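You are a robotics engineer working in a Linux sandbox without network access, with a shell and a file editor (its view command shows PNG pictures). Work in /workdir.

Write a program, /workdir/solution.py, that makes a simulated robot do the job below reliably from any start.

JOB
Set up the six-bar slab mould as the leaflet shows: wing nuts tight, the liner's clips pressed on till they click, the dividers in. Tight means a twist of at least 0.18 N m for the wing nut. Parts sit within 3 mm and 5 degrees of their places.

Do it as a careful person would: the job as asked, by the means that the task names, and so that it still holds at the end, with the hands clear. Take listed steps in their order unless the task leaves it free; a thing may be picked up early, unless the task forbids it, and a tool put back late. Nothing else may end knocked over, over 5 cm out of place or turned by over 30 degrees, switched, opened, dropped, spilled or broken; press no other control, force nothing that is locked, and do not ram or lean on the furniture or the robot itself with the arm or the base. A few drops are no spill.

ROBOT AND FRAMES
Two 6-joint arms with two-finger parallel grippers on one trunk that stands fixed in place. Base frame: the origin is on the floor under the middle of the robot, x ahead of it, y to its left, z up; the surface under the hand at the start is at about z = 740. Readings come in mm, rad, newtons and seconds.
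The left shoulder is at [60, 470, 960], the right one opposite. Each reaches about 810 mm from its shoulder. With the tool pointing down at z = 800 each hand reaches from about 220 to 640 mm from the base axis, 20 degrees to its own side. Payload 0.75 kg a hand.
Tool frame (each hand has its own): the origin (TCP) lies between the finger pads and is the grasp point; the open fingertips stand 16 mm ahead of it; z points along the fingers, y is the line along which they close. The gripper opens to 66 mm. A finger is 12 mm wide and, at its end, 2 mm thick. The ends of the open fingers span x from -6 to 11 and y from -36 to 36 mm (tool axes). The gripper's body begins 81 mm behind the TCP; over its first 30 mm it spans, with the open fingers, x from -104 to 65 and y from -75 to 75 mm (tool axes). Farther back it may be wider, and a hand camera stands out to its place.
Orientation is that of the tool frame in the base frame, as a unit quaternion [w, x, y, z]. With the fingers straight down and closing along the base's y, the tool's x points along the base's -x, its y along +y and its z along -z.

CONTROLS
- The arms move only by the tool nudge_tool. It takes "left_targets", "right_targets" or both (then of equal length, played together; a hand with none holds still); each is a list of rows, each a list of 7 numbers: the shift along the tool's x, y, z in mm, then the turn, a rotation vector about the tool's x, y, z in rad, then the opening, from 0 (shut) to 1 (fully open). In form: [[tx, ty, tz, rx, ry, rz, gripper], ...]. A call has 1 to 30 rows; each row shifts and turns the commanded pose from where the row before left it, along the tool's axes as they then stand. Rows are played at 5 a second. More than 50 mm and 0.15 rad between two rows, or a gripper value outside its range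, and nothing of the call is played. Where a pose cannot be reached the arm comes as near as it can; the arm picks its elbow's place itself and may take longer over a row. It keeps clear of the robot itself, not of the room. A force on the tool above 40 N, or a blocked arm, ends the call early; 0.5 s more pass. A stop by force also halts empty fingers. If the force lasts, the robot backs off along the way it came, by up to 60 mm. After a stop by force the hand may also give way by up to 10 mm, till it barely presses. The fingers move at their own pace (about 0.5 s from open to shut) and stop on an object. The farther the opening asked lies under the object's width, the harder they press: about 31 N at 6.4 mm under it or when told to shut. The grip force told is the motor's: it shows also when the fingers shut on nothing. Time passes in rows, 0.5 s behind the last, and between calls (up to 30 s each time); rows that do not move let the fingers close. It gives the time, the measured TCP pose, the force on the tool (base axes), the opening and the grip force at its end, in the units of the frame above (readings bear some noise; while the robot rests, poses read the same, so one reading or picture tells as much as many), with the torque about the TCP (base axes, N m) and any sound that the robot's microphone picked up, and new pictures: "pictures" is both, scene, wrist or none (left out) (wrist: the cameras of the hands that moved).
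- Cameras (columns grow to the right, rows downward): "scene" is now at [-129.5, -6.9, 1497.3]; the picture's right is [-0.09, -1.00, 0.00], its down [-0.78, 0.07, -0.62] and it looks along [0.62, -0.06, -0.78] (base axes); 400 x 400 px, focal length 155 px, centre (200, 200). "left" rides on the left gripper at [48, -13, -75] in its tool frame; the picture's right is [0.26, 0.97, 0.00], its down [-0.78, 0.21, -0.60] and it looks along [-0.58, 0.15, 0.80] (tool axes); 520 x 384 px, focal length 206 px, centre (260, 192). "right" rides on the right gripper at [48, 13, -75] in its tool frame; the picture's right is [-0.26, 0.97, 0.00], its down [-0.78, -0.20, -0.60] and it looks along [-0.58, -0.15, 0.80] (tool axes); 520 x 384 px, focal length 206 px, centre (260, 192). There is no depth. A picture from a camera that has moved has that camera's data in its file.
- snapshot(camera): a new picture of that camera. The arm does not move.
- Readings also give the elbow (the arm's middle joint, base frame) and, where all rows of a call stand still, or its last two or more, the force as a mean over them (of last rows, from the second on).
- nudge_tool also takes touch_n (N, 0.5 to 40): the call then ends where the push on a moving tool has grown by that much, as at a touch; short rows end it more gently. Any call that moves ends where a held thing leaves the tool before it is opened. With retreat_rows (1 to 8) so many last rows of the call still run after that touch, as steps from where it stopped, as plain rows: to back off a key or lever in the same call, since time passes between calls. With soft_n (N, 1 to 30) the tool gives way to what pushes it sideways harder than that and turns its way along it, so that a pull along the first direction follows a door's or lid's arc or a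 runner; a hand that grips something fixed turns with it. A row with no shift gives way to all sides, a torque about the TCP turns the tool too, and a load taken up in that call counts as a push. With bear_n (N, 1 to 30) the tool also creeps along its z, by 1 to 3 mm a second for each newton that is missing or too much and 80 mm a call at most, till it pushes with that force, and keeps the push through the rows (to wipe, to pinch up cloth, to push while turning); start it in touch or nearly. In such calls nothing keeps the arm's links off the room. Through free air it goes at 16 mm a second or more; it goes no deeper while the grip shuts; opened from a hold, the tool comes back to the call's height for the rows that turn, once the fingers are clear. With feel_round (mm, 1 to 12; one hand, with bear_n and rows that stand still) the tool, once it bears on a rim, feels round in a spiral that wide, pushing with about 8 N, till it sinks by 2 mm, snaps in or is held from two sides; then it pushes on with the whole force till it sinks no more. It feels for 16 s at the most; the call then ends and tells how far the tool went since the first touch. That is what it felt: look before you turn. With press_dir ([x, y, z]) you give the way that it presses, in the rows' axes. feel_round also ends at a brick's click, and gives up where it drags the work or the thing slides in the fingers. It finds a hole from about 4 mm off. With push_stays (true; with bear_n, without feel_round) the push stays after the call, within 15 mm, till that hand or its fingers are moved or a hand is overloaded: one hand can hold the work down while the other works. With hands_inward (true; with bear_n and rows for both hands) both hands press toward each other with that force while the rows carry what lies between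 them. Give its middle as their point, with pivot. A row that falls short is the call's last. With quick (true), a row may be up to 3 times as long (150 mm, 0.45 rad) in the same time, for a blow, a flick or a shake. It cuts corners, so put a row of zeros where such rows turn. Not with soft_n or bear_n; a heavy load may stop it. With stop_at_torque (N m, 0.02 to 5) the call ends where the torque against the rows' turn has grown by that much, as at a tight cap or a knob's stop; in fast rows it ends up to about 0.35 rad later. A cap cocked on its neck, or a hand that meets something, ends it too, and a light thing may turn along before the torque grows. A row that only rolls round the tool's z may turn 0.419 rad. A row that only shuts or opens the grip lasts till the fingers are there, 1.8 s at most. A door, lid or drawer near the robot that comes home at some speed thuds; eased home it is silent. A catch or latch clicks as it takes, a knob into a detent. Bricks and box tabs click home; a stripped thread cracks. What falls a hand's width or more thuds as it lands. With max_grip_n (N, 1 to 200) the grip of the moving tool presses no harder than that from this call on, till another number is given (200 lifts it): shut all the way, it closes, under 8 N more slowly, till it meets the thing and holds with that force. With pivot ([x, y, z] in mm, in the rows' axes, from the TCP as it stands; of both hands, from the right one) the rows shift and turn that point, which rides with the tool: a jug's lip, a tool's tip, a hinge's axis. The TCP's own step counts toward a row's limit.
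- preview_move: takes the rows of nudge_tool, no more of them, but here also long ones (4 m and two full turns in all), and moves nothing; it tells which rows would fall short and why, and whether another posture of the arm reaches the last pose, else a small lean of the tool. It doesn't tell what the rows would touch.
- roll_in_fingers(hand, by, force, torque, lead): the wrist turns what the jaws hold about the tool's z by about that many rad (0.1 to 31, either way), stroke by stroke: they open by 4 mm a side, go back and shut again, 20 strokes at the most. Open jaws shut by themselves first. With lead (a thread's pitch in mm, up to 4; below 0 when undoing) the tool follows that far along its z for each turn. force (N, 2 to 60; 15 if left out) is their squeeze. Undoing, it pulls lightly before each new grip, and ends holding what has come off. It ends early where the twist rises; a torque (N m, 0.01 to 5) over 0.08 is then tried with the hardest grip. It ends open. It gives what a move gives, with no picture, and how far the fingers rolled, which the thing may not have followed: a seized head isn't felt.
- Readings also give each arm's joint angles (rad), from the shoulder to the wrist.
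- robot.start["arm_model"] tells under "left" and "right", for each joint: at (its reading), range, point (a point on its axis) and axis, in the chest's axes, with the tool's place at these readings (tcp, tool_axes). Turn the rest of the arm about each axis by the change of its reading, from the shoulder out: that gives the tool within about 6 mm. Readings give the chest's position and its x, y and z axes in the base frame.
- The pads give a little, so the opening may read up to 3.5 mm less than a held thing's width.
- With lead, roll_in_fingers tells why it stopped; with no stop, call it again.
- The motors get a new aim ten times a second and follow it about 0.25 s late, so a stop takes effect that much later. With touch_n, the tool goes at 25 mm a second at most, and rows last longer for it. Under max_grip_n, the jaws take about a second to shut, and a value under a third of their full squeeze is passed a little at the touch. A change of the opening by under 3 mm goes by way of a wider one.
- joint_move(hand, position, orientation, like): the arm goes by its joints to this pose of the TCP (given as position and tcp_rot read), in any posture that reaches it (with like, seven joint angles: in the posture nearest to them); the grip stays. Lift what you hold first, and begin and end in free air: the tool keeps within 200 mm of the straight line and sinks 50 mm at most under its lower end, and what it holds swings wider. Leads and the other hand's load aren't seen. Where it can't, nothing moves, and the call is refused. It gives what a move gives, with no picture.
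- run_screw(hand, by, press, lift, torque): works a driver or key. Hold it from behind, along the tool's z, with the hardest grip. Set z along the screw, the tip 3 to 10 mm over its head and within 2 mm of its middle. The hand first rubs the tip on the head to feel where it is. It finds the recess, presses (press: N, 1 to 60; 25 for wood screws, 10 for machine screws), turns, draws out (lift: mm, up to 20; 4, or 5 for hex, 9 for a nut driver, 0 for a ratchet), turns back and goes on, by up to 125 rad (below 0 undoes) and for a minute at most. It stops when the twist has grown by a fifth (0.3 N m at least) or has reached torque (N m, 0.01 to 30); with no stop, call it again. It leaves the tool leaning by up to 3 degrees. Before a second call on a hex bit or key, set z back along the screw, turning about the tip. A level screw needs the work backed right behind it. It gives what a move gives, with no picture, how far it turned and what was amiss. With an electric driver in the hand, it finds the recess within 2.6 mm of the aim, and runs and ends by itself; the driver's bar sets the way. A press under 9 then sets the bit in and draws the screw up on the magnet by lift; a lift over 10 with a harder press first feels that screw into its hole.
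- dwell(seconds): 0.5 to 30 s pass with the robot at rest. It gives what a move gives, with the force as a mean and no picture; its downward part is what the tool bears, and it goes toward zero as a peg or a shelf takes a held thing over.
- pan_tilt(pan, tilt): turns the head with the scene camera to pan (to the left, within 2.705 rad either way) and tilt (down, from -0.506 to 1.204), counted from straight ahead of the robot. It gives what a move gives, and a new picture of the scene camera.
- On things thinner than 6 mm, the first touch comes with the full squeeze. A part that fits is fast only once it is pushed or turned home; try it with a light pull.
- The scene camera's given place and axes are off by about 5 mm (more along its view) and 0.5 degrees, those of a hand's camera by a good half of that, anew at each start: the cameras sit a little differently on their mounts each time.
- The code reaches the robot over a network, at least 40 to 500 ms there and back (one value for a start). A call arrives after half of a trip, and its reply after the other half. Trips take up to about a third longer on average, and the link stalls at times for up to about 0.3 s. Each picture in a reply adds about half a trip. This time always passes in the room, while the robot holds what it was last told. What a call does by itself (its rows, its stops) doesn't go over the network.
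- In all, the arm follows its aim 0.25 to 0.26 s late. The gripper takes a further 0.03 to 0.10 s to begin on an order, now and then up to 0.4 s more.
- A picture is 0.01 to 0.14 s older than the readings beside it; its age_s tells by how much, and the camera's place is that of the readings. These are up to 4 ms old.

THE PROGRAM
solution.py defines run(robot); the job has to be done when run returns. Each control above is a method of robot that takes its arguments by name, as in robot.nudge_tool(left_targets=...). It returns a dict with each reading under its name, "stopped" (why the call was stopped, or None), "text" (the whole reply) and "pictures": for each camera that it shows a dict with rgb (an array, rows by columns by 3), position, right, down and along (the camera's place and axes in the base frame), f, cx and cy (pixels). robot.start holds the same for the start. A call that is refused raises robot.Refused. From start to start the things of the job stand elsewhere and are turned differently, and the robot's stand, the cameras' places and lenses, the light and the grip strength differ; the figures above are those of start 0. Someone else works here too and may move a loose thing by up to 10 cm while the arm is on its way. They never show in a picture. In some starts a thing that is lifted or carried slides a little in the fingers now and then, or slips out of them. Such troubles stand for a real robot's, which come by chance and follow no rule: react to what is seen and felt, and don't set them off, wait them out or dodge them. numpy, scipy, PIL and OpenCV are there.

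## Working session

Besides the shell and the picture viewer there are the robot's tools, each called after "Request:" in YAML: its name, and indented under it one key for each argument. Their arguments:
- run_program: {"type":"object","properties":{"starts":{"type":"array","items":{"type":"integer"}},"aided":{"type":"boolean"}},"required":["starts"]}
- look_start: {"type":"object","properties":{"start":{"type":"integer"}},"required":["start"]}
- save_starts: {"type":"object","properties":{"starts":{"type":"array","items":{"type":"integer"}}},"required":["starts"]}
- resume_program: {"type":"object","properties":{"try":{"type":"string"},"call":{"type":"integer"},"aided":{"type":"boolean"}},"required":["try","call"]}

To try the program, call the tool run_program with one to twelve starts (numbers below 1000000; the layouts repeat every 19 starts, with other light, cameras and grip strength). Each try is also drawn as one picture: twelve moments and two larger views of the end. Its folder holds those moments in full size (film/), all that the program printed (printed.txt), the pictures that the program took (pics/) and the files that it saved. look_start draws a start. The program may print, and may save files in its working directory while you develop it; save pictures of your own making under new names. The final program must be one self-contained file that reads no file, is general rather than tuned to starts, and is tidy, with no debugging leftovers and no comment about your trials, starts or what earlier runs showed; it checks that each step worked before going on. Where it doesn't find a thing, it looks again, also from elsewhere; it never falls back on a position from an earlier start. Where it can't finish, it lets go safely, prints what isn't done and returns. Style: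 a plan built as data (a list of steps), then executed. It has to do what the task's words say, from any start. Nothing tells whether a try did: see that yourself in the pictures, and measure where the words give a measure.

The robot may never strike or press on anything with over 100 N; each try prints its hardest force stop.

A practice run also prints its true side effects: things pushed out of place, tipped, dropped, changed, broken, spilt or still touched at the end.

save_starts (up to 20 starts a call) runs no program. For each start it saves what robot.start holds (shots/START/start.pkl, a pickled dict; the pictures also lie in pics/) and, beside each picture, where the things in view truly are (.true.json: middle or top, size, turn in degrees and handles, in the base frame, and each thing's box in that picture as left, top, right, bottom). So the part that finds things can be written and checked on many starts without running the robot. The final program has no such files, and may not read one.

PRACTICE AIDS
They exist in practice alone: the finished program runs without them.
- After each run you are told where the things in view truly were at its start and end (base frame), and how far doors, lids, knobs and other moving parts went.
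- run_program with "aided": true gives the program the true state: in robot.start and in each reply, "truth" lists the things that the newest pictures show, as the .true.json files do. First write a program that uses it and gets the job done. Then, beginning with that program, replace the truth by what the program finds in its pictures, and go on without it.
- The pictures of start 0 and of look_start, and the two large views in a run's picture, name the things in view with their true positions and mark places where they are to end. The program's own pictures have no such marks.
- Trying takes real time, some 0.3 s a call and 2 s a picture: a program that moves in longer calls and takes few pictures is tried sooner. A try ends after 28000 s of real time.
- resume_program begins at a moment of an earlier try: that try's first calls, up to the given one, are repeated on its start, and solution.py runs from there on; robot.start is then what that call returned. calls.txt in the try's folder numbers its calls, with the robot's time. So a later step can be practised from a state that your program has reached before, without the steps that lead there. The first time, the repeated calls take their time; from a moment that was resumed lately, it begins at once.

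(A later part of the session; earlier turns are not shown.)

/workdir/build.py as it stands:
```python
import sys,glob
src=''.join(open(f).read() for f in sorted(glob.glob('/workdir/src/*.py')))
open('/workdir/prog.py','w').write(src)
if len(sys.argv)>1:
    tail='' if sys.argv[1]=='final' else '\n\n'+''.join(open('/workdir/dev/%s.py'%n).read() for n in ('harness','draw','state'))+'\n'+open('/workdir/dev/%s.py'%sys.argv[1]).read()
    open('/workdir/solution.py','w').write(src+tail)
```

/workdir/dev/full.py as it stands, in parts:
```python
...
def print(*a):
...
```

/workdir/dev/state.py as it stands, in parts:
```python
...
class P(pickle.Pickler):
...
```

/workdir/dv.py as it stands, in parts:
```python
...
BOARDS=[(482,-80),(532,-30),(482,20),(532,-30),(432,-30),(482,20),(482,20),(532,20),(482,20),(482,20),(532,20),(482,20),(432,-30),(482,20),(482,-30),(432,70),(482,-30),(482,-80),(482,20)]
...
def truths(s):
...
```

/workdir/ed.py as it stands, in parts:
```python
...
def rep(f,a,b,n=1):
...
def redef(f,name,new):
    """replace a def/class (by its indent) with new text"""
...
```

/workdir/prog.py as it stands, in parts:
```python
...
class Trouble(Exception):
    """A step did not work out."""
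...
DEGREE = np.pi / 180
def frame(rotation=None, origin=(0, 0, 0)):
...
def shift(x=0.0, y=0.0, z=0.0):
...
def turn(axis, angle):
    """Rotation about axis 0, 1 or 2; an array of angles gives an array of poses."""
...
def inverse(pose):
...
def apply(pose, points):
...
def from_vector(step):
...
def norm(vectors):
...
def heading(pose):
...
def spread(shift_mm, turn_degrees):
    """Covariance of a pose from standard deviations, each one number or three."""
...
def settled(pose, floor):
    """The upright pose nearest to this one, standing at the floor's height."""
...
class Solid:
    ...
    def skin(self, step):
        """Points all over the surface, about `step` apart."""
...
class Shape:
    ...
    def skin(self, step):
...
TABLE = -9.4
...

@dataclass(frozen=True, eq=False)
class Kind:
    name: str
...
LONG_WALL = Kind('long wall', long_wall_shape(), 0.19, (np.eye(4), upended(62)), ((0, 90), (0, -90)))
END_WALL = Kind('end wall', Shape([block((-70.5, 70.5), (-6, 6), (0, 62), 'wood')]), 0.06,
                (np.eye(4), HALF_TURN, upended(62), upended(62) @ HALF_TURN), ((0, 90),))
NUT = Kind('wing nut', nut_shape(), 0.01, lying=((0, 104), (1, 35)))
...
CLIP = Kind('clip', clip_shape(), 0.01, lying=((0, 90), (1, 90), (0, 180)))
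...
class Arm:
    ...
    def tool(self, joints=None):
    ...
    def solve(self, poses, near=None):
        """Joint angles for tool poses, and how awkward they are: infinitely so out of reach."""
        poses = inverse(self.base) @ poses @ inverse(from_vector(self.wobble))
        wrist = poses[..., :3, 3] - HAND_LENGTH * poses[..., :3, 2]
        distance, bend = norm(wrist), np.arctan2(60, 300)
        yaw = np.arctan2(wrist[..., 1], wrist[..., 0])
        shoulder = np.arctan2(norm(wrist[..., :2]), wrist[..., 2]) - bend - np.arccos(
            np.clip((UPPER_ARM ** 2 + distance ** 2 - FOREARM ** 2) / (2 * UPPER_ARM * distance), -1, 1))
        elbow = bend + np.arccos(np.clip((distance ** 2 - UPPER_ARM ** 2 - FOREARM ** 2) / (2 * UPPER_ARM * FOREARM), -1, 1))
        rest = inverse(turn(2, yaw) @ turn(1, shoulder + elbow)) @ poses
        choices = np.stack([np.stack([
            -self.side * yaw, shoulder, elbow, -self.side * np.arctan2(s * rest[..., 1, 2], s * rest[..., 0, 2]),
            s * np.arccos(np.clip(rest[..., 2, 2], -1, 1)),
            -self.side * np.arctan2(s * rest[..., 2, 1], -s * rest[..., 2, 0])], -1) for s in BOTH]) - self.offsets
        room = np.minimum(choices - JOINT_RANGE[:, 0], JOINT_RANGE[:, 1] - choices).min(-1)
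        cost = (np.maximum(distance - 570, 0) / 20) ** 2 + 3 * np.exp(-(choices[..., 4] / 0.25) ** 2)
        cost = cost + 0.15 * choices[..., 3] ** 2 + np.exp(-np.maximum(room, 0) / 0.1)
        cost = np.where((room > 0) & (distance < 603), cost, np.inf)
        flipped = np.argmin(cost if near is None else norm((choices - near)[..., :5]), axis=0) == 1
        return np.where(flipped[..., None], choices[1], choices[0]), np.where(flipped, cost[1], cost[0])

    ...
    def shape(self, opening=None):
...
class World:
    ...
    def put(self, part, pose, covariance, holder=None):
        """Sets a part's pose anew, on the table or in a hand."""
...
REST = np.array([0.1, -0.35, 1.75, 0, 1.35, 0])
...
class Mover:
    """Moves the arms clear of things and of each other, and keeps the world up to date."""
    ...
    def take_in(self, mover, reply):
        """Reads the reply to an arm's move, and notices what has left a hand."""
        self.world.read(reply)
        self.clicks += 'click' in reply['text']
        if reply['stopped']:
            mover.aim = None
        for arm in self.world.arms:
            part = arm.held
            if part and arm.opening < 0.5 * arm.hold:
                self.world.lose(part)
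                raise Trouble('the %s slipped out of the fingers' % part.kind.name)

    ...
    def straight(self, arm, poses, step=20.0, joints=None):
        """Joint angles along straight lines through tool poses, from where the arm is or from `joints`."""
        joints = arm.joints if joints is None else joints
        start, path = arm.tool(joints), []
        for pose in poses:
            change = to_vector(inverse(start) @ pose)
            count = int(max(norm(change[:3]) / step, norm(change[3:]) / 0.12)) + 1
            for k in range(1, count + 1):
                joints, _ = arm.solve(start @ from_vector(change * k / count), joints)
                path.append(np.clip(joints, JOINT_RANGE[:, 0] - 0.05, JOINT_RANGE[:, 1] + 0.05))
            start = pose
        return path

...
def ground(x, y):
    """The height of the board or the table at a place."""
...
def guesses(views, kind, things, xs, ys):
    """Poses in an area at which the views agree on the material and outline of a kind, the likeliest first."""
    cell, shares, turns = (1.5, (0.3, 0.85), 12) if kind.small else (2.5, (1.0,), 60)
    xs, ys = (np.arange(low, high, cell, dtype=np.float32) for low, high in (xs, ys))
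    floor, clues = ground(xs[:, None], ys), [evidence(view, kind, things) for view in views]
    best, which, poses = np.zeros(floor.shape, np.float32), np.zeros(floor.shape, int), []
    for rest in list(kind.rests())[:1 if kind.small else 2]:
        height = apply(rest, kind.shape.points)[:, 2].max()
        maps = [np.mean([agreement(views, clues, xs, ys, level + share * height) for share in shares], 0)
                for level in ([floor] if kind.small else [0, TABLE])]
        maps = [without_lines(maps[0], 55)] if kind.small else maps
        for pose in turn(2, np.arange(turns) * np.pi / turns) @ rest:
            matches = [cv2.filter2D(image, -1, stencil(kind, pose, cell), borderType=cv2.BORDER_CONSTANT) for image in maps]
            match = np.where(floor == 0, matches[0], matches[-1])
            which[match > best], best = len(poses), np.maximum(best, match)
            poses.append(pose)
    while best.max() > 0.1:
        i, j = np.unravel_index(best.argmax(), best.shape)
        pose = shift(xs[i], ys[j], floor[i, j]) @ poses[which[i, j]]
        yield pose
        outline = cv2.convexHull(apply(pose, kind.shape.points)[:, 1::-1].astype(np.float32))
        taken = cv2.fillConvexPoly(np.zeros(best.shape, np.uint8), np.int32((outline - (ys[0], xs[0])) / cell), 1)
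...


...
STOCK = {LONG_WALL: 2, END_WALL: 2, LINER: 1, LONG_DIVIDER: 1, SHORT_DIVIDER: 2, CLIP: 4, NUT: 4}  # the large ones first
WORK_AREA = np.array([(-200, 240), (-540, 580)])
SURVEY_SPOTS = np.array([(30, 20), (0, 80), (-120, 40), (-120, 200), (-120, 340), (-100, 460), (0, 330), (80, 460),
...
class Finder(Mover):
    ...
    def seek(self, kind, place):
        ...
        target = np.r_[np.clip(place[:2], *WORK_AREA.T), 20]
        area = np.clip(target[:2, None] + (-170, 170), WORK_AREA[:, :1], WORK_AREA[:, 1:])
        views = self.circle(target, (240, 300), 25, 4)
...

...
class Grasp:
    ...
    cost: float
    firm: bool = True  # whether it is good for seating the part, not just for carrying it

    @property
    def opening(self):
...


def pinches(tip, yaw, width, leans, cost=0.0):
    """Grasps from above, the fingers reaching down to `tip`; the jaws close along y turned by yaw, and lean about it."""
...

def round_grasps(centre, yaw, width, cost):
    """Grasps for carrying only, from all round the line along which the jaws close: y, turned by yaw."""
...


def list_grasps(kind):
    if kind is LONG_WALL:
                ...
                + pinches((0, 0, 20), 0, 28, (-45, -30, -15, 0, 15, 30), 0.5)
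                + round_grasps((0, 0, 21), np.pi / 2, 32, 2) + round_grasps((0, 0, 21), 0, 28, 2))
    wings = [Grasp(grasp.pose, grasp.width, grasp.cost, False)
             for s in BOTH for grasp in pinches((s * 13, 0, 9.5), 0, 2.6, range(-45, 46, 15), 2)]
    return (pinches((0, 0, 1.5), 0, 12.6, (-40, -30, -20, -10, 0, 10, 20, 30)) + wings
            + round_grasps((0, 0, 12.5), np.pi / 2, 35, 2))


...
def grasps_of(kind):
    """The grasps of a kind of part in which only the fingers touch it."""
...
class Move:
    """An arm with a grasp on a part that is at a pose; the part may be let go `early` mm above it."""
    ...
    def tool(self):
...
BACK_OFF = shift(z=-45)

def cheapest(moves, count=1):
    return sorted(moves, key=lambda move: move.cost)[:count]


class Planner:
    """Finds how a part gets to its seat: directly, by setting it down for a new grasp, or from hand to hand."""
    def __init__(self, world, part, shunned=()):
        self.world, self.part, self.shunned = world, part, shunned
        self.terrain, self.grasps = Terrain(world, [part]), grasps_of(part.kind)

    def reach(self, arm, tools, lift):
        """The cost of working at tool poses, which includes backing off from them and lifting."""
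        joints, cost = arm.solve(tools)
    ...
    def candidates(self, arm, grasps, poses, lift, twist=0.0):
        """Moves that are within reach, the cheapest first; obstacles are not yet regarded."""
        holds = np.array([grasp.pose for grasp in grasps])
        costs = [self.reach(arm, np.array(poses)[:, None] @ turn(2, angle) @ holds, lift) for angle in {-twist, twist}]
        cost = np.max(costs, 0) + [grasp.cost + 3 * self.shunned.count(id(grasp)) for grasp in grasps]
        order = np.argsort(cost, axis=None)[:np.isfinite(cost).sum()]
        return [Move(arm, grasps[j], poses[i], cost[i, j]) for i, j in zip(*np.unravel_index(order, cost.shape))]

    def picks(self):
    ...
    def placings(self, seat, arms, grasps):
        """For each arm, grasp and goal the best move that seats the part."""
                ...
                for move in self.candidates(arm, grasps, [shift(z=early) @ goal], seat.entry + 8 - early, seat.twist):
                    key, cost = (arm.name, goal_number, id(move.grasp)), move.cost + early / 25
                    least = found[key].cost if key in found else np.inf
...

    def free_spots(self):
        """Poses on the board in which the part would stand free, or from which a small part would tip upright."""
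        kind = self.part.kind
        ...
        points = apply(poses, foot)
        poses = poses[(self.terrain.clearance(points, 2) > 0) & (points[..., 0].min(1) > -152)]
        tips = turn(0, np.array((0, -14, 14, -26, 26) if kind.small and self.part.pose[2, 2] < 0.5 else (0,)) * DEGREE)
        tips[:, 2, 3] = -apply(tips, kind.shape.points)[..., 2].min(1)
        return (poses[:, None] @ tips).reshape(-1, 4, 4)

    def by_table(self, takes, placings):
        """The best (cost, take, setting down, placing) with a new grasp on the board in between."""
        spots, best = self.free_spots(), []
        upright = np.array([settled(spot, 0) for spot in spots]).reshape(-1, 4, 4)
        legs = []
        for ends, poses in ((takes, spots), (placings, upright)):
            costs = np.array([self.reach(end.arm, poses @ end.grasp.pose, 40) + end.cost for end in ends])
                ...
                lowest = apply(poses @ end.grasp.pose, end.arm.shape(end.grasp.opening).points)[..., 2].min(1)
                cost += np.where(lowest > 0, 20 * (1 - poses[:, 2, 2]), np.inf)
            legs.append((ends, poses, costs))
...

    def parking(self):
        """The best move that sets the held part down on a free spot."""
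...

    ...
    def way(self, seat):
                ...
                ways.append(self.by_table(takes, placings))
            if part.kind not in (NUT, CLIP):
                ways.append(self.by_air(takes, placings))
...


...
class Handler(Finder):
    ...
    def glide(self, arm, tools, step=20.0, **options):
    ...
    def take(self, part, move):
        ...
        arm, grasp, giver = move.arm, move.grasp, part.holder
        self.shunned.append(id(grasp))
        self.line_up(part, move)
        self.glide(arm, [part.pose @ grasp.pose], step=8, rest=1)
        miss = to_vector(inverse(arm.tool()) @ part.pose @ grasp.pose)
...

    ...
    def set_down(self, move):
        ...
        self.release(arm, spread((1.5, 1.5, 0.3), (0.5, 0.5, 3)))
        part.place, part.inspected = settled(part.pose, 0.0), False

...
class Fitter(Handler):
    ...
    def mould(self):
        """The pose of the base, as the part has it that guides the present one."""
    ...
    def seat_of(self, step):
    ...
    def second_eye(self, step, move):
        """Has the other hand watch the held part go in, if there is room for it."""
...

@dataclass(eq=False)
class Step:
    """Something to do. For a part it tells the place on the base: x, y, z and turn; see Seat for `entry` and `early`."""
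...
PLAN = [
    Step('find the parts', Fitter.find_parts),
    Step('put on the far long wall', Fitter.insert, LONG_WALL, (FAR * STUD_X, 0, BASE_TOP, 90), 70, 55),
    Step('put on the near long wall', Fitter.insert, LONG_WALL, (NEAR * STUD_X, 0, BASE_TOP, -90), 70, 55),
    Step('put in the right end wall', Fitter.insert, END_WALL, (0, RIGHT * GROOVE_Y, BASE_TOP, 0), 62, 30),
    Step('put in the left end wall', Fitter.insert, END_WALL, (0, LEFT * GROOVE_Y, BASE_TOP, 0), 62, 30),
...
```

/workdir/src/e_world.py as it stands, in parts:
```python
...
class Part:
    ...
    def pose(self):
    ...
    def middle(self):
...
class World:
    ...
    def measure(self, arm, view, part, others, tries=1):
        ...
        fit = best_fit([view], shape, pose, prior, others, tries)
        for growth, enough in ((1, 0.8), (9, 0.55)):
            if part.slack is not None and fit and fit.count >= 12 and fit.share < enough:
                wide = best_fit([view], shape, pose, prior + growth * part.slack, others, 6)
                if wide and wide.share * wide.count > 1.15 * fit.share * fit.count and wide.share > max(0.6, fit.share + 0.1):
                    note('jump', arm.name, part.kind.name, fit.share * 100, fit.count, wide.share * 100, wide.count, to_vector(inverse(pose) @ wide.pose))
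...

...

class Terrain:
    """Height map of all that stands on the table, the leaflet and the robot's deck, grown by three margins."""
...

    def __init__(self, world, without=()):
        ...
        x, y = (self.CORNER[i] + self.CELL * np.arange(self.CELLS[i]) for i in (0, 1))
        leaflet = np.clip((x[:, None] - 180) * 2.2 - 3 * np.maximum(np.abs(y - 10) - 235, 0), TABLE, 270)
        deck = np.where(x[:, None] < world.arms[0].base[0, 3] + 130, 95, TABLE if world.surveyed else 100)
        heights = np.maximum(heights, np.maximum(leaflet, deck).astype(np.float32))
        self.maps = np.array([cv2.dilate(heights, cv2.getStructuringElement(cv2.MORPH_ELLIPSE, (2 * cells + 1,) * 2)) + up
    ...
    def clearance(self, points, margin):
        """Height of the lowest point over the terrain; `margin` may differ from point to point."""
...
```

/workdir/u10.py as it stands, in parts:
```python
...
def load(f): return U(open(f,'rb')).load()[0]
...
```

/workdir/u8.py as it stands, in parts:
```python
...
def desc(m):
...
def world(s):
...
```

View /workdir/runs/035_start2/film.png

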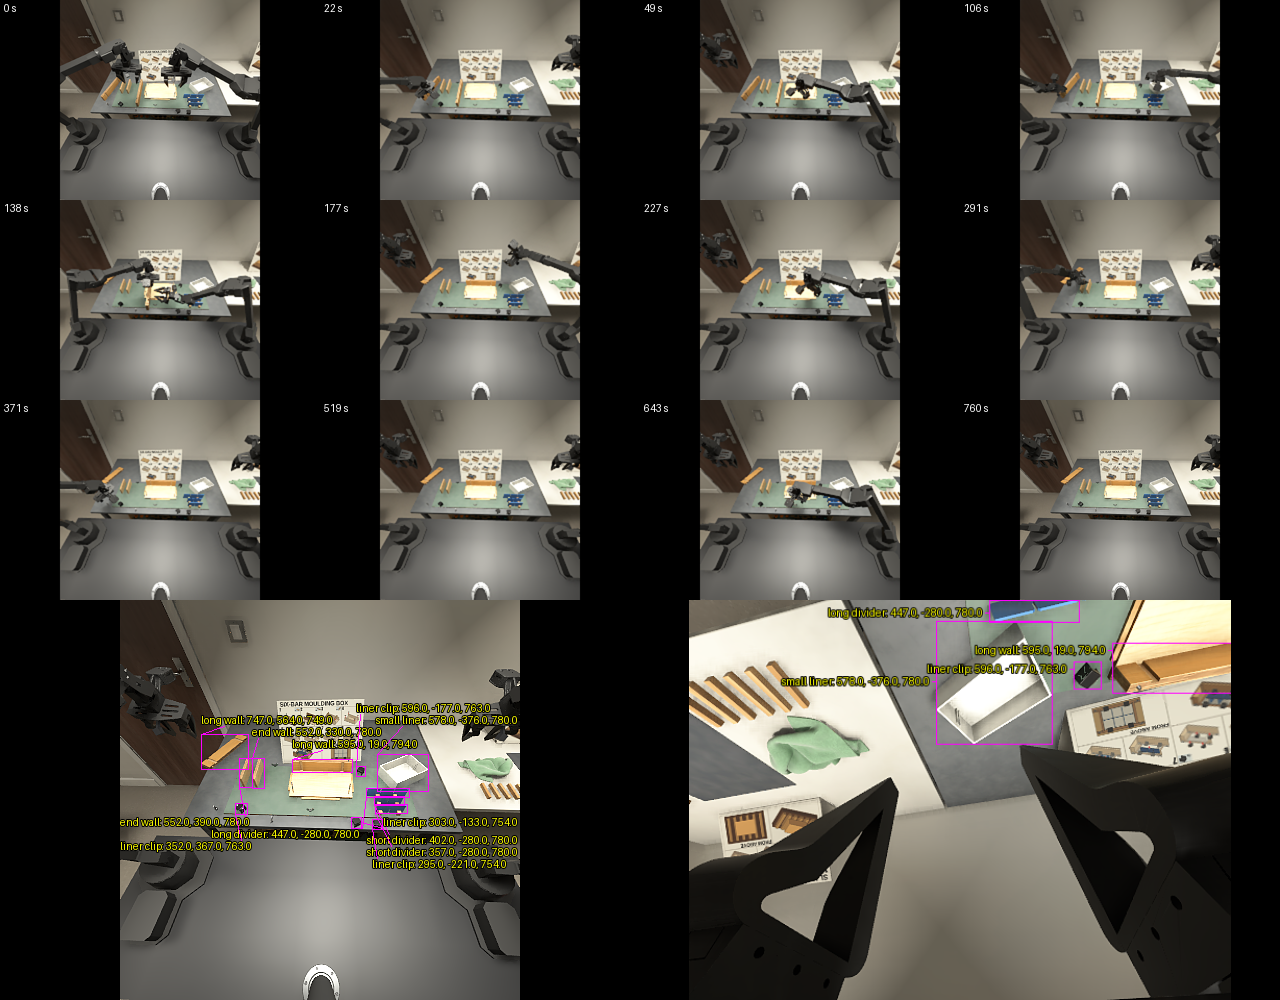

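```bash
cd /workdir && export OMP_NUM_THREADS=1
cat > u13.py <<'E'
from dv import *
from u8 import desc,world
for s in eval(sys.argv[1]):
    w,f=world(s)
    for p in w.parts:
        if p.kind is NUT and p.pose[2,2]<0.5:
            print(s,p.middle.round(1),'axis',p.pose[:3,2].round(2),'span',p.pose[:3,0].round(2),'tips z',apply(p.pose,[(17.5,0,12.5),(-17.5,0,12.5)])[:,2].round(1), 'low',apply(p.pose,NUT.shape.points)[:,2].min().round(1))
            pl=Planner(w,p); c=[m for a in w.arms for m in pl.candidates(a,pl.grasps,[p.pose],40)]
            print(len(c),len(pl.picks()),[(t['name'],t['c'].round()) for t in truths(s) if 3<norm(t['c']-p.middle)<110])
            for m in cheapest([m for m in c if m.grasp.width==35],8):
                pts=m.arm.shape(m.grasp.opening).skin(5); P=apply(m.tool,pts); cl=np.array([pl.terrain.clearance(x[None],min(1,int(q[2]<-15))) for x,q in zip(P,pts)]); i=cl.argmin(); print('  ',desc(m),cl.min().round(1),P[i].round(),pts[i].round())
E
python3 u13.py "(9,10,18)"; grep -n "def truths" -A8 dv.py
```

```text
   odd liner clip 21 16.0
   odd wing nut 118 119.0
9 [-171.2  312.9   -2.8] axis [-0.84  0.25 -0.48] span [-0.28 -0.96 -0.01] tips z [-4.7 -4.3] low -8.4
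49 4 []
   l w35 x+0 ln21 az162 cam+0.4 c2.9 e0 -24.4 [-149.  258.   41.] [-20. -46. -48.]
   l w35 x+0 ln11 az160 cam+0.2 c2.9 e0 -3.2 [-178.  287.  -13.] [ -5. -27.  16.]
   l w35 x+0 ln31 az162 cam+0.5 c2.9 e0 -47.0 [-51. 252.  18.] [-104.  -24.  -81.]
   l w35 x+0 ln41 az162 cam+0.7 c2.9 e0 -70.9 [-49. 252.  -6.] [-104.  -24.  -81.]
   l w35 x+0 ln51 az163 cam+0.8 c2.9 e0 -94.7 [-51. 253. -30.] [-104.  -24.  -81.]
   l w35 x+0 ln1 az138 cam+0.0 c2.9 e0 -2.5 [-177.  287.  -12.] [ -5. -27.  16.]
   l w35 x+0 ln61 az163 cam+0.9 c3.1 e0 -117.8 [-57. 255. -53.] [-104.  -24.  -81.]
   l w35 x+0 ln21 az162 cam+0.4 c3.3 e0 -22.0 [-148.  258.   43.] [-20. -46. -48.]
   odd wing nut 90 90.0
10 [-103.7  449.6   -2.1] axis [-0.07  1.   -0.  ] span [-0.96 -0.06  0.27] tips z [ 2.7 -6.9] low -8.2
131 0 [('wing nut', array([-53., 383.,   9.]))]
   l w35 x+0 ln15 az-175 cam-0.0 c2.9 e0 -6.8 [-80. 461. -16.] [ 6. 27. 16.]
   l w35 x+0 ln15 az-175 cam+0.0 c2.9 e0 -6.8 [-80. 460. -16.] [ -5. -27.  16.]
   l w35 x+0 ln18 az151 cam+0.2 c2.9 e0 -7.5 [-80. 451. -17.] [-5. 27. 16.]
   l w35 x+0 ln18 az151 cam-0.2 c2.9 e0 -7.7 [-80. 450. -17.] [  6. -27.  16.]
   l w35 x+0 ln18 az-142 cam-0.2 c2.9 e0 -7.7 [-80. 459. -17.] [ 6. 27. 16.]
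   l w35 x+0 ln18 az-142 cam+0.2 c2.9 e0 -7.5 [-80. 458. -17.] [ -5. -27.  16.]
   l w35 x+0 ln25 az131 cam+0.3 c2.9 e0 -8.0 [-80. 452. -17.] [-5. 27. 16.]
   l w35 x+0 ln25 az131 cam-0.3 c2.9 e0 -8.3 [-80. 451. -18.] [  6. -27.  16.]
   odd wing nut 90 92.0
   odd wing nut 90 89.0
18 [ 16.4 439.3  -2.9] axis [-0.49  0.87 -0.03] span [-0.83 -0.48 -0.28] tips z [-7.9  2. ] low -9.1
118 0 [('end wall', array([ 70., 370.,  31.])), ('wing nut', array([ 48., 528.,   0.])), ('wing nut', array([ 84., 442.,  -3.]))]
   l w35 x+0 ln18 az57 cam+0.1 c2.9 e0 -17.3 [ -4. 427. -18.] [ -5. -27.  16.]
   l w35 x+0 ln24 az79 cam+0.3 c2.9 e0 -24.2 [ 45. 313.  41.] [-104.  -24.  -81.]
   l w35 x+0 ln32 az92 cam+0.5 c3.0 e0 -46.2 [ 54. 310.  19.] [-104.  -24.  -81.]
   l w35 x+0 ln18 az57 cam-0.1 c3.0 e0 -17.4 [ -3. 426. -18.] [ 6. 27. 16.]
   l w35 x+0 ln41 az100 cam+0.6 c3.0 e0 -69.0 [ 62. 311.  -4.] [-104.  -24.  -81.]
   l w35 x+0 ln50 az105 cam+0.7 c3.1 e0 -92.0 [ 67. 315. -27.] [-104.  -24.  -81.]
   l w35 x+0 ln16 az24 cam-0.0 c3.1 e0 -16.5 [ -4. 426. -17.] [ -5. -27.  16.]
   l w35 x+0 ln24 az79 cam-0.3 c3.1 e0 -26.5 [ -1. 381.  39.] [ 27.  31. -55.]
18 [ 83.7 442.9  -2.7] axis [-0.15  0.99  0.02] span [-0.95 -0.14 -0.27] tips z [-7.4  2.1] low -8.9
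84 0 [('end wall', array([ 70., 370.,  31.])), ('wing nut', array([ 17., 439.,  -3.])), ('wing nut', array([ 48., 528.,   0.]))]
   l w35 x+0 ln15 az11 cam+0.0 c2.9 e0 -7.4 [ 60. 438. -17.] [ -5. -27.  16.]
   l w35 x+0 ln15 az11 cam-0.0 c2.9 e0 -7.4 [ 60. 437. -17.] [ 6. 27. 16.]
   l w35 x+0 ln19 az43 cam+0.2 c2.9 e0 -8.1 [ 60. 439. -18.] [ -5. -27.  16.]
   l w35 x+0 ln19 az43 cam-0.2 c2.9 e0 -8.3 [ 60. 438. -18.] [ 6. 27. 16.]
   l w35 x+0 ln18 az-22 cam-0.2 c2.9 e0 -8.2 [ 59. 448. -18.] [  6. -27.  16.]
   l w35 x+0 ln18 az-22 cam+0.2 c2.9 e0 -8.0 [ 59. 447. -17.] [-5. 27. 16.]
   l w35 x+0 ln26 az62 cam-0.3 c3.0 e0 -17.5 [  1. 374.  47.] [ 30.  75. -81.]
   l w35 x+0 ln26 az62 cam+0.3 c3.0 e0 -29.0 [ 66. 313.  36.] [-104.  -24.  -81.]
10:def truths(s):
11-    try: return pickle.load(open('/workdir/truth.pkl','rb'))[s]
12-    except Exception: pass
13-    start,log,_=surveylog(s); T={}
14-    for r in [start]+[r for _,_,r in log]:
15-        for t in r.get('truth') or []:
16-            T[(t['name'],*np.round(np.array(t['centre'])/6))]=t
17-    out=[]
18-    for t in T.values():
```

```bash
cd /workdir && export OMP_NUM_THREADS=1 && python3 - <<'E'
from ed import *
# jumps
rep('e_',"""        for growth, enough in ((1, 0.8), (9, 0.55)):""","""        for growth, enough, needed in ((1, 0.8, 0.62), (9, 0.55, 0.74)):""")
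rep('e_',"wide.share > max(0.6, fit.share + 0.1)","wide.share > max(needed, fit.share + 0.1)")
# wrist sign
rep('d_',"cost = cost + 0.15 * choices[..., 3] ** 2 + np.exp","cost = cost + 0.15 * choices[..., 3] ** 2 + 1.5 * (choices[..., 4] < 0) + np.exp")
# out of reach
rep('f_',"""            if reply['stopped']:
                raise Trouble('the %s arm was stopped: %s' % (arm.name, reply['stopped']))
        return self.world""","""            if reply['stopped']:
                raise Trouble('the %s arm was stopped: %s' % (arm.name, reply['stopped']))
            if 'out of reach' in reply['text']:
                arm.aim = None
                raise Trouble('the %s arm cannot reach a pose' % arm.name)
        return self.world""")
rep('f_',"""                joints, _ = arm.solve(start @ from_vector(change * k / count), joints)
                path""","""                before, joints = joints, arm.solve(start @ from_vector(change * k / count), joints)[0]
                if np.abs(joints - before).max() > 1:
                    raise Trouble('the %s wrist cannot follow a straight line' % arm.name)
                path""")
# planner
rep('h_',"""@dataclass
class Grasp:""","""@dataclass(eq=False)
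class Grasp:""")
rep('h_',"""    firm: bool = True  # whether it is good for seating the part, not just for carrying it
""","""    firm: bool = True  # whether it is good for seating the part, not just for carrying it
    push: float = 0.0  # how hard the fingers bear on the table as they shut
""")
rep('h_',"def list_grasps(kind):",'''def scoops(pose):
    """Grasps from wing tip to wing tip of a nut that lies on its side, with the fingers' lower corners on the table."""
    x, y, _ = apply(pose, (0, 0, 12))
    corner = inverse(pose) @ shift(x, y, ground(x, y) + 0.5)
    return [Grasp(corner @ turn(2, heading(pose) + s * np.pi / 2) @ turn(1, np.pi + lean * DEGREE) @ shift(x=edge, z=-16),
                  34, 1 + (lean / 40) ** 2, False, 2.5)
            for s, size in product(BOTH, range(20, 56, 4)) for lean, edge in ((size, 5), (-size, -6))]


def list_grasps(kind):''')
rep('h_',"""        self.terrain, self.grasps = Terrain(world, [part]), grasps_of(part.kind)
""","""        self.terrain, self.grasps = Terrain(world, [part]), grasps_of(part.kind)
        if part.kind is NUT and part.pose[2, 2] < 0.5 and not part.holder:
            self.grasps = self.grasps + scoops(part.pose)
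""")
redef('h_','reach','''    def reach(self, arm, tools, lift, twisted=()):
        """The cost of working at tool poses, which includes backing off from them, lifting and twisting."""
        joints, cost = arm.solve(tools)
        for near in (tools @ BACK_OFF, shift(z=lift) @ tools, *twisted):
            there, more = arm.solve(near, joints)
            cost = cost + 0.3 * more + np.where(np.abs(there - joints).max(-1) < 0.8, 0, np.inf)
        return cost
''')
rep('h_',"""        holds = np.array([grasp.pose for grasp in grasps])
        costs = [self.reach(arm, np.array(poses)[:, None] @ turn(2, angle) @ holds, lift) for angle in {-twist, twist}]
        cost = np.max(costs, 0) + [grasp.cost + 3 * self.shunned.count(id(grasp)) for grasp in grasps]
""","""        holds, places = np.array([grasp.pose for grasp in grasps]), np.array(poses)[:, None]
        cost = self.reach(arm, places @ holds, lift, [places @ turn(2, s * twist) @ holds for s in BOTH if twist])
        cost += [grasp.cost + 3 * self.shunned.count(grasp) for grasp in grasps]
""")
rep('h_',"key, cost = (arm.name, goal_number, id(move.grasp))","key, cost = (arm.name, goal_number, move.grasp)")
rep('h_',"cost += np.where(lowest > 0, 20","cost += np.where(lowest > 0, 20")
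rep('i_',"self.shunned.append(id(grasp))","self.shunned.append(grasp)")
rep('i_',"self.glide(arm, [part.pose @ grasp.pose], step=8, rest=1)","self.glide(arm, [part.pose @ grasp.pose], step=8, push=grasp.push, rest=1)")
# search area
rep('g_',"WORK_AREA = np.array([(-200, 240), (-540, 580)])","WORK_AREA = np.array([(-200, 330), (-600, 600)])")
rep('g_',"""    while best.max() > 0.1:""","""    best[leaflet_height(xs[:, None], ys) > 30] = 0
    while best.max() > 0.1:""")
rep('g_',"area = np.clip(target[:2, None] + (-170, 170), ","area = np.clip(target[:2, None] + np.array([-1, 1]) * (150 + kind.shape.radius), ")
rep('e_',"""        leaflet = np.clip((x[:, None] - 180) * 2.2 - 3 * np.maximum(np.abs(y - 10) - 235, 0), TABLE, 270)
""","")
rep('e_',"np.maximum(leaflet, deck)","np.maximum(leaflet_height(x[:, None], y), deck)")
rep('e_',"class Terrain:",'''def leaflet_height(x, y):
    """The room that the leaflet takes up, which leans behind the board."""
    return np.clip((x - 180) * 2.2 - 3 * np.maximum(np.abs(y - 10) - 235, 0), TABLE, 270)


class Terrain:''')
E
python3 build.py full; python3 u7.py "(9,10,18,4)" 9; python3 - <<'E'
import glob,json,numpy as np
from dv import BOARDS
for s in range(19):
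    for t in json.load(open(glob.glob(f'shots/{s}/pics/*scene*.true.json')[0])):
        if isinstance(t,dict) and t.get('name')=='leaflet': print(s,np.array(t['centre'])-[*BOARDS[s],749],t['yaw'],end='; ')
E
```

```text
== layout 9 (482, 20)
   odd liner clip 21 16.0
   odd wing nut 118 119.0
   the far long wall  15.9 [  0. 250.  31.] l w18 x-30 ln0 az0 cam-0.0 c2.0 e0 | [-122. -120.  150.] t29 r w62 x+0 ln61 az132 cam-0.1 c0.0 e0 | r w62 x+0 ln90 az14 cam-0.0 c7.2 e55 2/2 4.1s
   start the far right wing nut NO WAY [(array([-171.,  313.,   -3.]), 11)]
== layout 10 (532, 20)
   odd wing nut 90 90.0
   the far long wall  26.2 [  0. 195.  31.] l w18 x-30 ln14 az0 cam+0.3 c2.2 e0 | [-172.   80.  150.] t0 r w18 x+29 ln29 az89 cam+0.5 c0.0 e0 | r w18 x+29 ln150 az90 cam-0.5 c18.0 e0 2/2 1.6s
== layout 18 (482, 20)
   odd wing nut 90 92.0
   odd wing nut 90 89.0
   the far long wall  15.7 [  0. 250.  31.] l w18 x+0 ln0 az0 cam-0.0 c0.0 e0 | [-122.   80.  150.] t0 r w18 x-60 ln59 az29 cam-0.9 c0.0 e0 | r w18 x-60 ln59 az90 cam-0.9 c9.3 e10 2/2 2.3s
   start the far right wing nut NO WAY [(array([ 16., 439.,  -3.]), 0)]
== layout 4 (432, -30)
   odd wing nut 44 42.0
   odd liner clip 17 17.0
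   the far long wall  10.9 [-58. 271.  31.] l w18 x+0 ln14 az-177 cam+0.3 c0.1 e0 | [-72. 130. 150.] t0 r w18 x-60 ln29 az89 cam+0.5 c0.0 e0 | r w18 x-60 ln29 az89 cam+0.5 c4.7 e0 2/2 3.2s
```

```bash
cd /workdir && export OMP_NUM_THREADS=1 && cat > u13.py <<'E'
from dv import *
from u8 import desc,world
for s in eval(sys.argv[1]):
    w,f=world(s)
    for p in list(w.parts):
        if p.kind in (LONG_WALL,END_WALL) or p.kind is NUT and p.pose[2,2]>0.5: w.parts.remove(p)
    for p in w.parts:
        if p.kind is NUT:
            print(s,p.middle.round(1),'axis',p.pose[:3,2].round(2),'span',p.pose[:3,0].round(2),'tips z',apply(p.pose,[(17.5,0,12.5),(-17.5,0,12.5)])[:,2].round(1), 'low',apply(p.pose,NUT.shape.points)[:,2].min().round(1))
            pl=Planner(w,p); c=[m for a in w.arms for m in pl.candidates(a,pl.grasps,[p.pose],40)]
            print(len(c),len(pl.picks()),[(t['name'],t['c'].round()) for t in truths(s) if 3<norm(t['c']-p.middle)<110])
            for m in [m for m in c if m.grasp.width==34 and m.tool[:3,2]@p.pose[:3,2]<0.2]:
                pts=m.arm.shape(m.grasp.opening).skin(5); P=apply(m.tool,pts); cl=np.array([pl.terrain.clearance(x[None],min(1,int(q[2]<-15))) for x,q in zip(P,pts)]); i=cl.argmin(); print('  ',desc(m),cl.min().round(1),P[i].round(),pts[i].round())
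E
python3 u13.py "(9,18)"
```

```text
   odd liner clip 21 16.0
   odd wing nut 118 119.0
9 [-171.2  312.9   -2.8] axis [-0.84  0.25 -0.48] span [-0.28 -0.96 -0.01] tips z [-4.7 -4.3] low -8.4
64 11 []
   l w34 x+0 ln32 az-16 cam+0.5 c4.1 e0 -77.1 [-297.  375.   21.] [-104.  -24.  -81.]
   l w34 x+0 ln35 az-16 cam+0.6 c4.2 e0 -86.6 [-299.  375.   11.] [-104.  -24.  -81.]
   l w34 x+0 ln27 az-16 cam+0.5 c4.6 e0 -67.7 [-295.  374.   30.] [-104.  -24.  -81.]
   l w34 x+0 ln36 az-16 cam-0.6 c4.9 e0 -41.2 [-289.  326.   57.] [  60.  -20. -104.]
   l w34 x+0 ln32 az-16 cam-0.5 c4.9 e0 0.5 [-167.  337.   -9.] [ 6. 24. 16.]
   l w34 x+0 ln27 az-16 cam-0.5 c5.7 e0 0.5 [-167.  337.   -9.] [ 6. 24. 16.]
   odd wing nut 90 91.0
   odd wing nut 90 90.0
18 [ 16.4 439.4  -2.9] axis [-0.49  0.87 -0.02] span [-0.83 -0.48 -0.28] tips z [-7.8  1.8] low -9.1
154 0 [('end wall', array([ 70., 370.,  31.])), ('wing nut', array([ 48., 528.,   0.])), ('wing nut', array([ 84., 442.,  -3.]))]
   l w34 x+1 ln20 az-60 cam-0.3 c1.3 e0 -8.3 [ -8. 429.  -9.] [  6. -26.  16.]
   l w34 x+1 ln20 az-60 cam+0.3 c1.3 e0 -8.3 [ -8. 429.  -9.] [-5. 26. 16.]
   l w34 x+0 ln24 az-60 cam-0.4 c1.5 e0 -8.3 [ -8. 429.  -9.] [  6. -26.  16.]
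   l w34 x+1 ln24 az-60 cam+0.4 c1.5 e0 -8.3 [ -8. 429.  -9.] [-5. 26. 16.]
   l w34 x+0 ln28 az-60 cam-0.5 c1.7 e0 -8.3 [ -8. 429.  -9.] [  6. -26.  16.]
   l w34 x+0 ln27 az-60 cam+0.5 c1.7 e0 -8.3 [ -8. 429.  -9.] [-5. 26. 16.]
   l w34 x+0 ln32 az-60 cam-0.5 c1.8 e0 -8.3 [ -8. 429.  -9.] [  6. -26.  16.]
   l w34 x+0 ln32 az-60 cam+0.5 c1.8 e0 -8.3 [ -8. 429.  -9.] [-5. 26. 16.]
   l w34 x+0 ln36 az-60 cam-0.6 c2.1 e0 -8.3 [ -8. 429.  -9.] [  6. -26.  16.]
   l w34 x+0 ln36 az-60 cam+0.6 c2.1 e0 -8.3 [ -8. 429.  -9.] [-5. 26. 16.]
   l w34 x+0 ln40 az-60 cam-0.6 c2.3 e0 -8.3 [ -8. 429.  -9.] [  6. -26.  16.]
   l w34 x+0 ln40 az-60 cam+0.6 c2.3 e0 -8.3 [ -8. 429.  -9.] [-5. 26. 16.]
   l w34 x+0 ln44 az-60 cam-0.7 c2.6 e0 -8.3 [ -8. 429.  -9.] [  6. -26.  16.]
   l w34 x+0 ln44 az-60 cam+0.7 c2.6 e0 -8.3 [ -8. 429.  -9.] [-5. 26. 16.]
   l w34 x+0 ln48 az-60 cam+0.7 c2.8 e0 -11.2 [-33. 574. -18.] [-104.  -24.  -81.]
   l w34 x+0 ln48 az-60 cam-0.7 c2.8 e0 -8.3 [ -8. 429.  -9.] [  6. -26.  16.]
   l w34 x+0 ln52 az-60 cam+0.8 c3.1 e0 -20.8 [-33. 573. -27.] [-104.  -24.  -81.]
   l w34 x+0 ln52 az-60 cam-0.8 c3.1 e0 -8.3 [ -8. 429.  -9.] [  6. -26.  16.]
18 [ 83.6 442.8  -2.6] axis [-0.15  0.99  0.01] span [-0.95 -0.14 -0.28] tips z [-7.4  2.3] low -8.7
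120 27 [('end wall', array([ 70., 370.,  31.])), ('wing nut', array([ 17., 439.,  -3.])), ('wing nut', array([ 48., 528.,   0.]))]
   l w34 x+1 ln20 az-81 cam-0.3 c1.3 e0 0.5 [ 59. 442.  -9.] [  6. -24.  16.]
   l w34 x+1 ln19 az-81 cam+0.3 c1.3 e0 0.5 [ 59. 442.  -9.] [-5. 24. 16.]
   l w34 x+1 ln24 az-81 cam-0.4 c1.4 e0 0.5 [ 59. 442.  -9.] [  6. -24.  16.]
   l w34 x+1 ln23 az-81 cam+0.4 c1.4 e0 0.5 [ 59. 442.  -9.] [-5. 24. 16.]
   l w34 x+0 ln27 az-81 cam-0.5 c1.6 e0 0.5 [ 59. 442.  -9.] [  6. -24.  16.]
   l w34 x+1 ln27 az-81 cam+0.5 c1.6 e0 0.5 [ 59. 442.  -9.] [-5. 24. 16.]
   l w34 x+0 ln31 az-81 cam-0.5 c1.8 e0 0.5 [ 59. 442.  -9.] [  6. -24.  16.]
   l w34 x+1 ln31 az-81 cam+0.5 c1.8 e0 0.5 [ 59. 442.  -9.] [-5. 24. 16.]
   l w34 x+0 ln36 az-81 cam-0.6 c2.0 e0 0.5 [ 59. 442.  -9.] [  6. -24.  16.]
   l w34 x+0 ln35 az-81 cam+0.6 c2.0 e0 0.5 [ 59. 442.  -9.] [-5. 24. 16.]
   l w34 x+0 ln40 az-81 cam-0.6 c2.2 e0 0.5 [ 59. 442.  -9.] [  6. -24.  16.]
   l w34 x+0 ln39 az-81 cam+0.6 c2.2 e0 0.5 [ 59. 442.  -9.] [-5. 24. 16.]
   l w34 x+0 ln44 az-81 cam-0.7 c2.4 e0 0.5 [ 57. 442.  -9.] [  6. -26.  16.]
   l w34 x+0 ln44 az-81 cam+0.7 c2.5 e0 -1.5 [ 87. 586.  -8.] [-104.  -24.  -81.]
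   l w34 x+0 ln48 az-81 cam-0.7 c2.7 e0 0.5 [ 59. 442.  -9.] [  6. -24.  16.]
   l w34 x+0 ln48 az-81 cam+0.7 c2.7 e0 -11.2 [ 87. 586. -18.] [-104.  -24.  -81.]
   l w34 x+0 ln52 az-81 cam-0.8 c3.0 e0 0.5 [107. 449.  -9.] [ 6. 24. 16.]
   l w34 x+0 ln52 az-81 cam+0.8 c3.0 e0 -20.8 [ 87. 585. -27.] [-104.  -24.  -81.]
```

```bash
cd /workdir && export OMP_NUM_THREADS=1 && python3 - <<'E'
from ed import *
redef('h_','round_grasps','''def round_grasps(centre, axes, width, cost):
    """Grasps for carrying only, from all round the line along which the jaws close: the y of `axes`."""
    return [Grasp(shift(*centre) @ axes @ turn(2, flip) @ turn(1, angle * DEGREE) @ shift(z=past - 16), width, cost + 6 / past, False)
            for angle, flip, past in product(range(0, 360, 10), (0, np.pi), (2.5, 4.5, 7))]
''')
rep('h_',"round_grasps((0, 0, 21), np.pi / 2, 32, 2) + round_grasps((0, 0, 21), 0, 28, 2))","round_grasps((0, 0, 21), turn(2, np.pi / 2), 32, 2) + round_grasps((0, 0, 21), np.eye(4), 28, 2))")
rep('h_',"""    return (pinches((0, 0, 1.5), 0, 12.6, (-40, -30, -20, -10, 0, 10, 20, 30)) + wings
            + round_grasps((0, 0, 12.5), np.pi / 2, 35, 2))""","""    edges = [grasp for s in BOTH for grasp in round_grasps((s * 11, 0, 10), turn(0, np.pi / 2), 16.5, 4)]
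    return (pinches((0, 0, 1.5), 0, 12.6, (-40, -30, -20, -10, 0, 10, 20, 30)) + wings + edges
            + round_grasps((0, 0, 12.5), turn(2, np.pi / 2), 35, 3))""")
rep('h_',"""        poses = poses[(self.terrain.clearance(points, 2) > 0) & (points[..., 0].min(1) > -152)]
        tips = turn(0, np.array((0, -14, 14, -26, 26) if kind.small and self.part.pose[2, 2] < 0.5 else (0,)) * DEGREE)
        tips[:, 2, 3] = -apply(tips, kind.shape.points)[..., 2].min(1)
        return (poses[:, None] @ tips).reshape(-1, 4, 4)
""","""        poses = poses[(self.terrain.clearance(points, 2) > 0) & (points[..., 0].min(1) > -152)]
        if rests is None:
            angles = (0, -14, 14, -26, 26) if kind.small and self.part.pose[2, 2] < 0.5 else (0,)
            rests = [kind.resting(turn(0, angle * DEGREE)) for angle in angles]
        return (poses[:, None] @ np.array(rests)).reshape(-1, 4, 4)
""")
rep('h_',"def free_spots(self):","def free_spots(self, rests=None):")
rep('h_','''"""Poses on the board in which the part would stand free, or from which a small part would tip upright."""''','''"""Poses on the board in which the part would be free: in the given rests, else upright or about to tip so."""''')
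rep('h_',"""    def by_table(self, takes, placings):""","""    def by_table(self, takes, placings, rests=None):""")
rep('h_',"""        spots, best = self.free_spots(), []
        upright = np.array([settled(spot, 0) for spot in spots]).reshape(-1, 4, 4)
        legs = []
        for ends, poses in ((takes, spots), (placings, upright)):""","""        spots, best, legs = self.free_spots(rests), [], []
        for ends, poses in ((takes, spots), (placings, np.array([come_to_rest(spot) for spot in spots]).reshape(-1, 4, 4))):""")
rep('h_',"    def parking(self):",'''    def aside(self, takes):
        """The best way to move a nut that lies on its side to where a hand has room to set it upright."""
        rest = NUT.resting(frame(self.part.pose[:3, :3]))
        grasps = sorted(scoops(rest), key=lambda grasp: grasp.pose[2, 2])[:6]
        return self.by_table(takes, [Move(arm, grasp, rest, 10 + 30 * (1 + grasp.pose[2, 2]))
                                     for arm, grasp in product(self.world.arms, grasps)], [rest])

    def parking(self):''')
rep('h_',"""            if part.kind not in (NUT, CLIP):""","""            if part.kind is NUT and part.pose[2, 2] < 0.5 and not any(ways):
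                ways.append(self.aside(takes))
            if part.kind not in (NUT, CLIP):""")
rep('h_',"def cheapest(moves",'''def come_to_rest(pose):
    """What becomes of a part that is let go on the board."""
    return settled(pose, 0.0) if pose[2, 2] > 0.75 else pose


def cheapest(moves''')
redef('b_','rests','''    def resting(self, rotation):
        """The pose in which it is turned so and rests on the origin."""
        points = apply(rotation, self.shape.points)
        return shift(*-(points.min(0) + points.max(0))[:2] / 2, -points[:, 2].min()) @ rotation

    def rests(self):
        """The poses in which it stands or lies on the origin."""
        return [self.resting(turn(axis, angle * DEGREE)) for axis, angle in ((0, 0),) + self.lying]
''')
rep('g_',"list(kind.rests())[:1","kind.rests()[:1")
rep('i_',"part.place, part.inspected = settled(part.pose, 0.0), False","part.place, part.inspected = come_to_rest(part.pose), False")
E
python3 build.py full; python3 u7.py "(9,10,18)" 9
```

```text
== layout 9 (482, 20)
   odd liner clip 21 16.0
   odd wing nut 118 119.0
   the far long wall  15.9 [  0. 250.  31.] l w18 x-30 ln0 az0 cam-0.0 c2.0 e0 | [-122. -120.  150.] t29 r w62 x+0 ln61 az132 cam-0.1 c0.0 e0 | r w62 x+0 ln90 az14 cam-0.0 c7.2 e55 2/2 3.8s
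  the far right wing nut 96.9 [-171.  313.   -3.] l w35 x+0 ln11 az160 cam+0.2 c5.4 e0 | [-107.  240.   10.] t118 l w35 x+0 ln11 az40 cam+0.2 c0.0 e0 | l w34 x+0 ln52 az-16 cam-0.8 c28.1 e0 1/1 1.1s
== layout 10 (532, 20)
   odd wing nut 90 90.0
   the far long wall  26.2 [  0. 195.  31.] l w18 x-30 ln14 az0 cam+0.3 c2.2 e0 | [-172.   80.  150.] t0 r w18 x+29 ln29 az89 cam+0.5 c0.0 e0 | r w18 x+29 ln150 az90 cam-0.5 c18.0 e0 2/2 1.5s
== layout 18 (482, 20)
   odd wing nut 90 92.0
   odd wing nut 90 89.0
   the far long wall  15.7 [  0. 250.  31.] l w18 x+0 ln0 az0 cam-0.0 c0.0 e0 | [-122.   80.  150.] t0 r w18 x-60 ln59 az29 cam-0.9 c0.0 e0 | r w18 x-60 ln59 az90 cam-0.9 c9.3 e10 2/2 2.2s
  the far right wing nut 67.7 [ 16. 439.  -3.] l w16 x-7 ln33 az-148 cam+0.6 c5.6 e0 | [-105.  375.    6.] t91 l w16 x-7 ln33 az151 cam+0.6 c0.0 e0 | l w34 x+0 ln52 az-60 cam-0.8 c16.9 e0 1/1 1.3s
```

```bash
cd /workdir && export OMP_NUM_THREADS=1 && cat u10.py | head -20; cat > u14.py <<'E'
# watcher availability, all steps
from dv import *
import prog
from u8 import desc,world
prog.Mover.follow=lambda s,arm,stops,**k: setattr(s,'got',(arm,stops[-1]))
for s in eval(sys.argv[1]):
    print('== layout',s,BOARDS[s]); w,f=world(s)
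    for a in w.arms: a.joints=REST.copy()
    for st in PLAN:
        if not st.kind or st.name.startswith('tighten'): continue
        seat=f.seat_of(st); p=[p for p in w.parts if p.kind is st.kind and not p.seated][0]
        pl=cheapest(Planner(w,p).placings(seat,w.arms,grasps_of(p.kind)))[0]; arm=pl.arm
        arm.joints=arm.solve(shift(z=st.entry+20)@pl.tool)[0]; arm.opening=pl.grasp.width; w.put(p,arm.tool()@inverse(pl.grasp.pose),spread(1,1),arm); p.goal=inverse(f.mould())@pl.pose
        t0=time.time(); f.got=None; f.second_eye(st,pl); tg=pl.pose[:3,3]+st.entry*Z
        if f.got: o,q=f.got; c=(o.tool(q)@o.mount)[:3,3]-tg; r='d%d el%d az%d'%(norm(c),np.degrees(np.arcsin(c[2]/norm(c))),np.degrees(np.arctan2(c[1],c[0])))
        else: r='NONE'
        print('  %-22s'%st.name[6:28],desc(pl),r,'%.1fs'%(time.time()-t0))
        w.put(p,pl.pose,spread(1,1)); p.seated=True; arm.joints=REST.copy(); arm.opening=66
E
python3 u14.py "(15,2)"
```

```text
from dv import *
from u8 import desc
import io
exec(open('dev/state.py').read().split('import glob')[0])
def load(f): return U(open(f,'rb')).load()[0]
if __name__=='__main__':
    w=load(glob.glob('states/15_224.0*')[0]); base=w.parts[0]; st=PLAN[4]; seat=seat_of(st,base)
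    for p in w.parts:
        if p.kind is NUT:
            P=Planner(w,p); print(p.middle, p.pose[2,3], p.pose[2,2], len(P.picks()), [len(P.candidates(a,P.grasps,[p.pose],40)) for a in w.arms], len(P.placings(seat,w.arms,P.grasps)), [len(P.candidates(a,P.grasps,seat.goals,16)) for a in w.arms])
    for p in w.parts[:9]: print(p.kind.name,p.middle)
== layout 15 (432, 70)
   the far long wall     l w18 x+0 ln29 az-90 cam-0.5 c0.8 e0 d209 el21 az-149 0.1s
   the near long wall    l w18 x+0 ln0 az-90 cam-0.0 c0.0 e0 NONE 0.4s
   the right end wall    r w12 x+0 ln15 az0 cam-0.3 c0.3 e0 NONE 0.3s
   the left end wall     l w12 x+0 ln0 az0 cam-0.0 c0.0 e0 NONE 0.1s
  the near left wing nut l w12 x+0 ln0 az0 cam-0.0 c0.0 e0 NONE 0.1s
  the near right wing nu r w12 x+0 ln0 az0 cam-0.0 c0.0 e0 NONE 0.1s
  the far left wing nut  l w12 x+0 ln0 az0 cam-0.0 c0.1 e0 NONE 0.0s
  the far right wing nut r w12 x+0 ln20 az45 cam-0.3 c0.4 e0 d210 el22 az89 0.0s
   the liner             l w4 x+0 ln0 az90 cam-0.0 c0.8 e20 NONE 0.2s
  on the far right clip  l w32 x+0 ln45 az0 cam-0.7 c1.6 e0 d209 el22 az-90 0.0s
  on the far left clip   l w32 x+0 ln15 az0 cam-0.3 c0.2 e0 NONE 0.1s
  on the near right clip l w32 x+0 ln15 az0 cam-0.3 c0.2 e0 d209 el22 az-59 0.0s
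  on the near left clip  l w32 x+0 ln0 az0 cam-0.0 c0.0 e0 NONE 0.1s
   the long divider      l w3 x+0 ln14 az-90 cam+0.3 c0.2 e0 d210 el22 az-149 0.1s
   the left short divide l w3 x-20 ln0 az0 cam-0.0 c0.4 e0 NONE 0.2s
   the right short divid l w3 x-20 ln15 az0 cam-0.3 c0.6 e0 d209 el22 az-90 0.0s
== layout 2 (482, 20)
   the far long wall     l w62 x+0 ln90 az-15 cam+0.0 c6.8 e55 NONE 0.1s
   the near long wall    l w18 x+0 ln15 az-90 cam-0.3 c0.2 e0 d209 el34 az-150 0.3s
   the right end wall    r w12 x+0 ln15 az0 cam-0.3 c0.2 e0 NONE 0.1s
   the left end wall     l w12 x+0 ln14 az0 cam+0.3 c0.2 e0 NONE 0.1s
  the near left wing nut l w12 x+0 ln0 az0 cam-0.0 c0.0 e0 d210 el21 az-120 0.5s
  the near right wing nu r w12 x+0 ln0 az0 cam-0.0 c0.0 e0 d209 el22 az119 0.5s
  the far left wing nut  l w12 x+0 ln20 az-30 cam-0.3 c0.3 e0 d209 el21 az-89 0.0s
  the far right wing nut r w12 x+0 ln29 az29 cam-0.5 c0.6 e0 d210 el22 az90 0.0s
   the liner             l w4 x+0 ln15 az-90 cam-0.3 c1.0 e20 NONE 0.2s
  on the far right clip  r w32 x+0 ln45 az0 cam-0.7 c1.6 e0 d209 el22 az89 0.0s
  on the far left clip   l w32 x+0 ln29 az0 cam+0.5 c1.0 e0 NONE 0.1s
  on the near right clip r w32 x+0 ln14 az0 cam+0.3 c0.2 e0 d210 el21 az60 0.1s
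  on the near left clip  l w32 x+0 ln0 az0 cam-0.0 c0.0 e0 d209 el35 az-150 0.6s
   the long divider      l w3 x+0 ln29 az-90 cam-0.5 c1.0 e0 d209 el22 az-150 0.0s
   the left short divide l w3 x-20 ln15 az0 cam-0.3 c0.8 e0 d209 el34 az-90 0.0s
   the right short divid r w3 x-20 ln29 az0 cam-0.5 c1.4 e5 d209 el35 az89 0.1s
```

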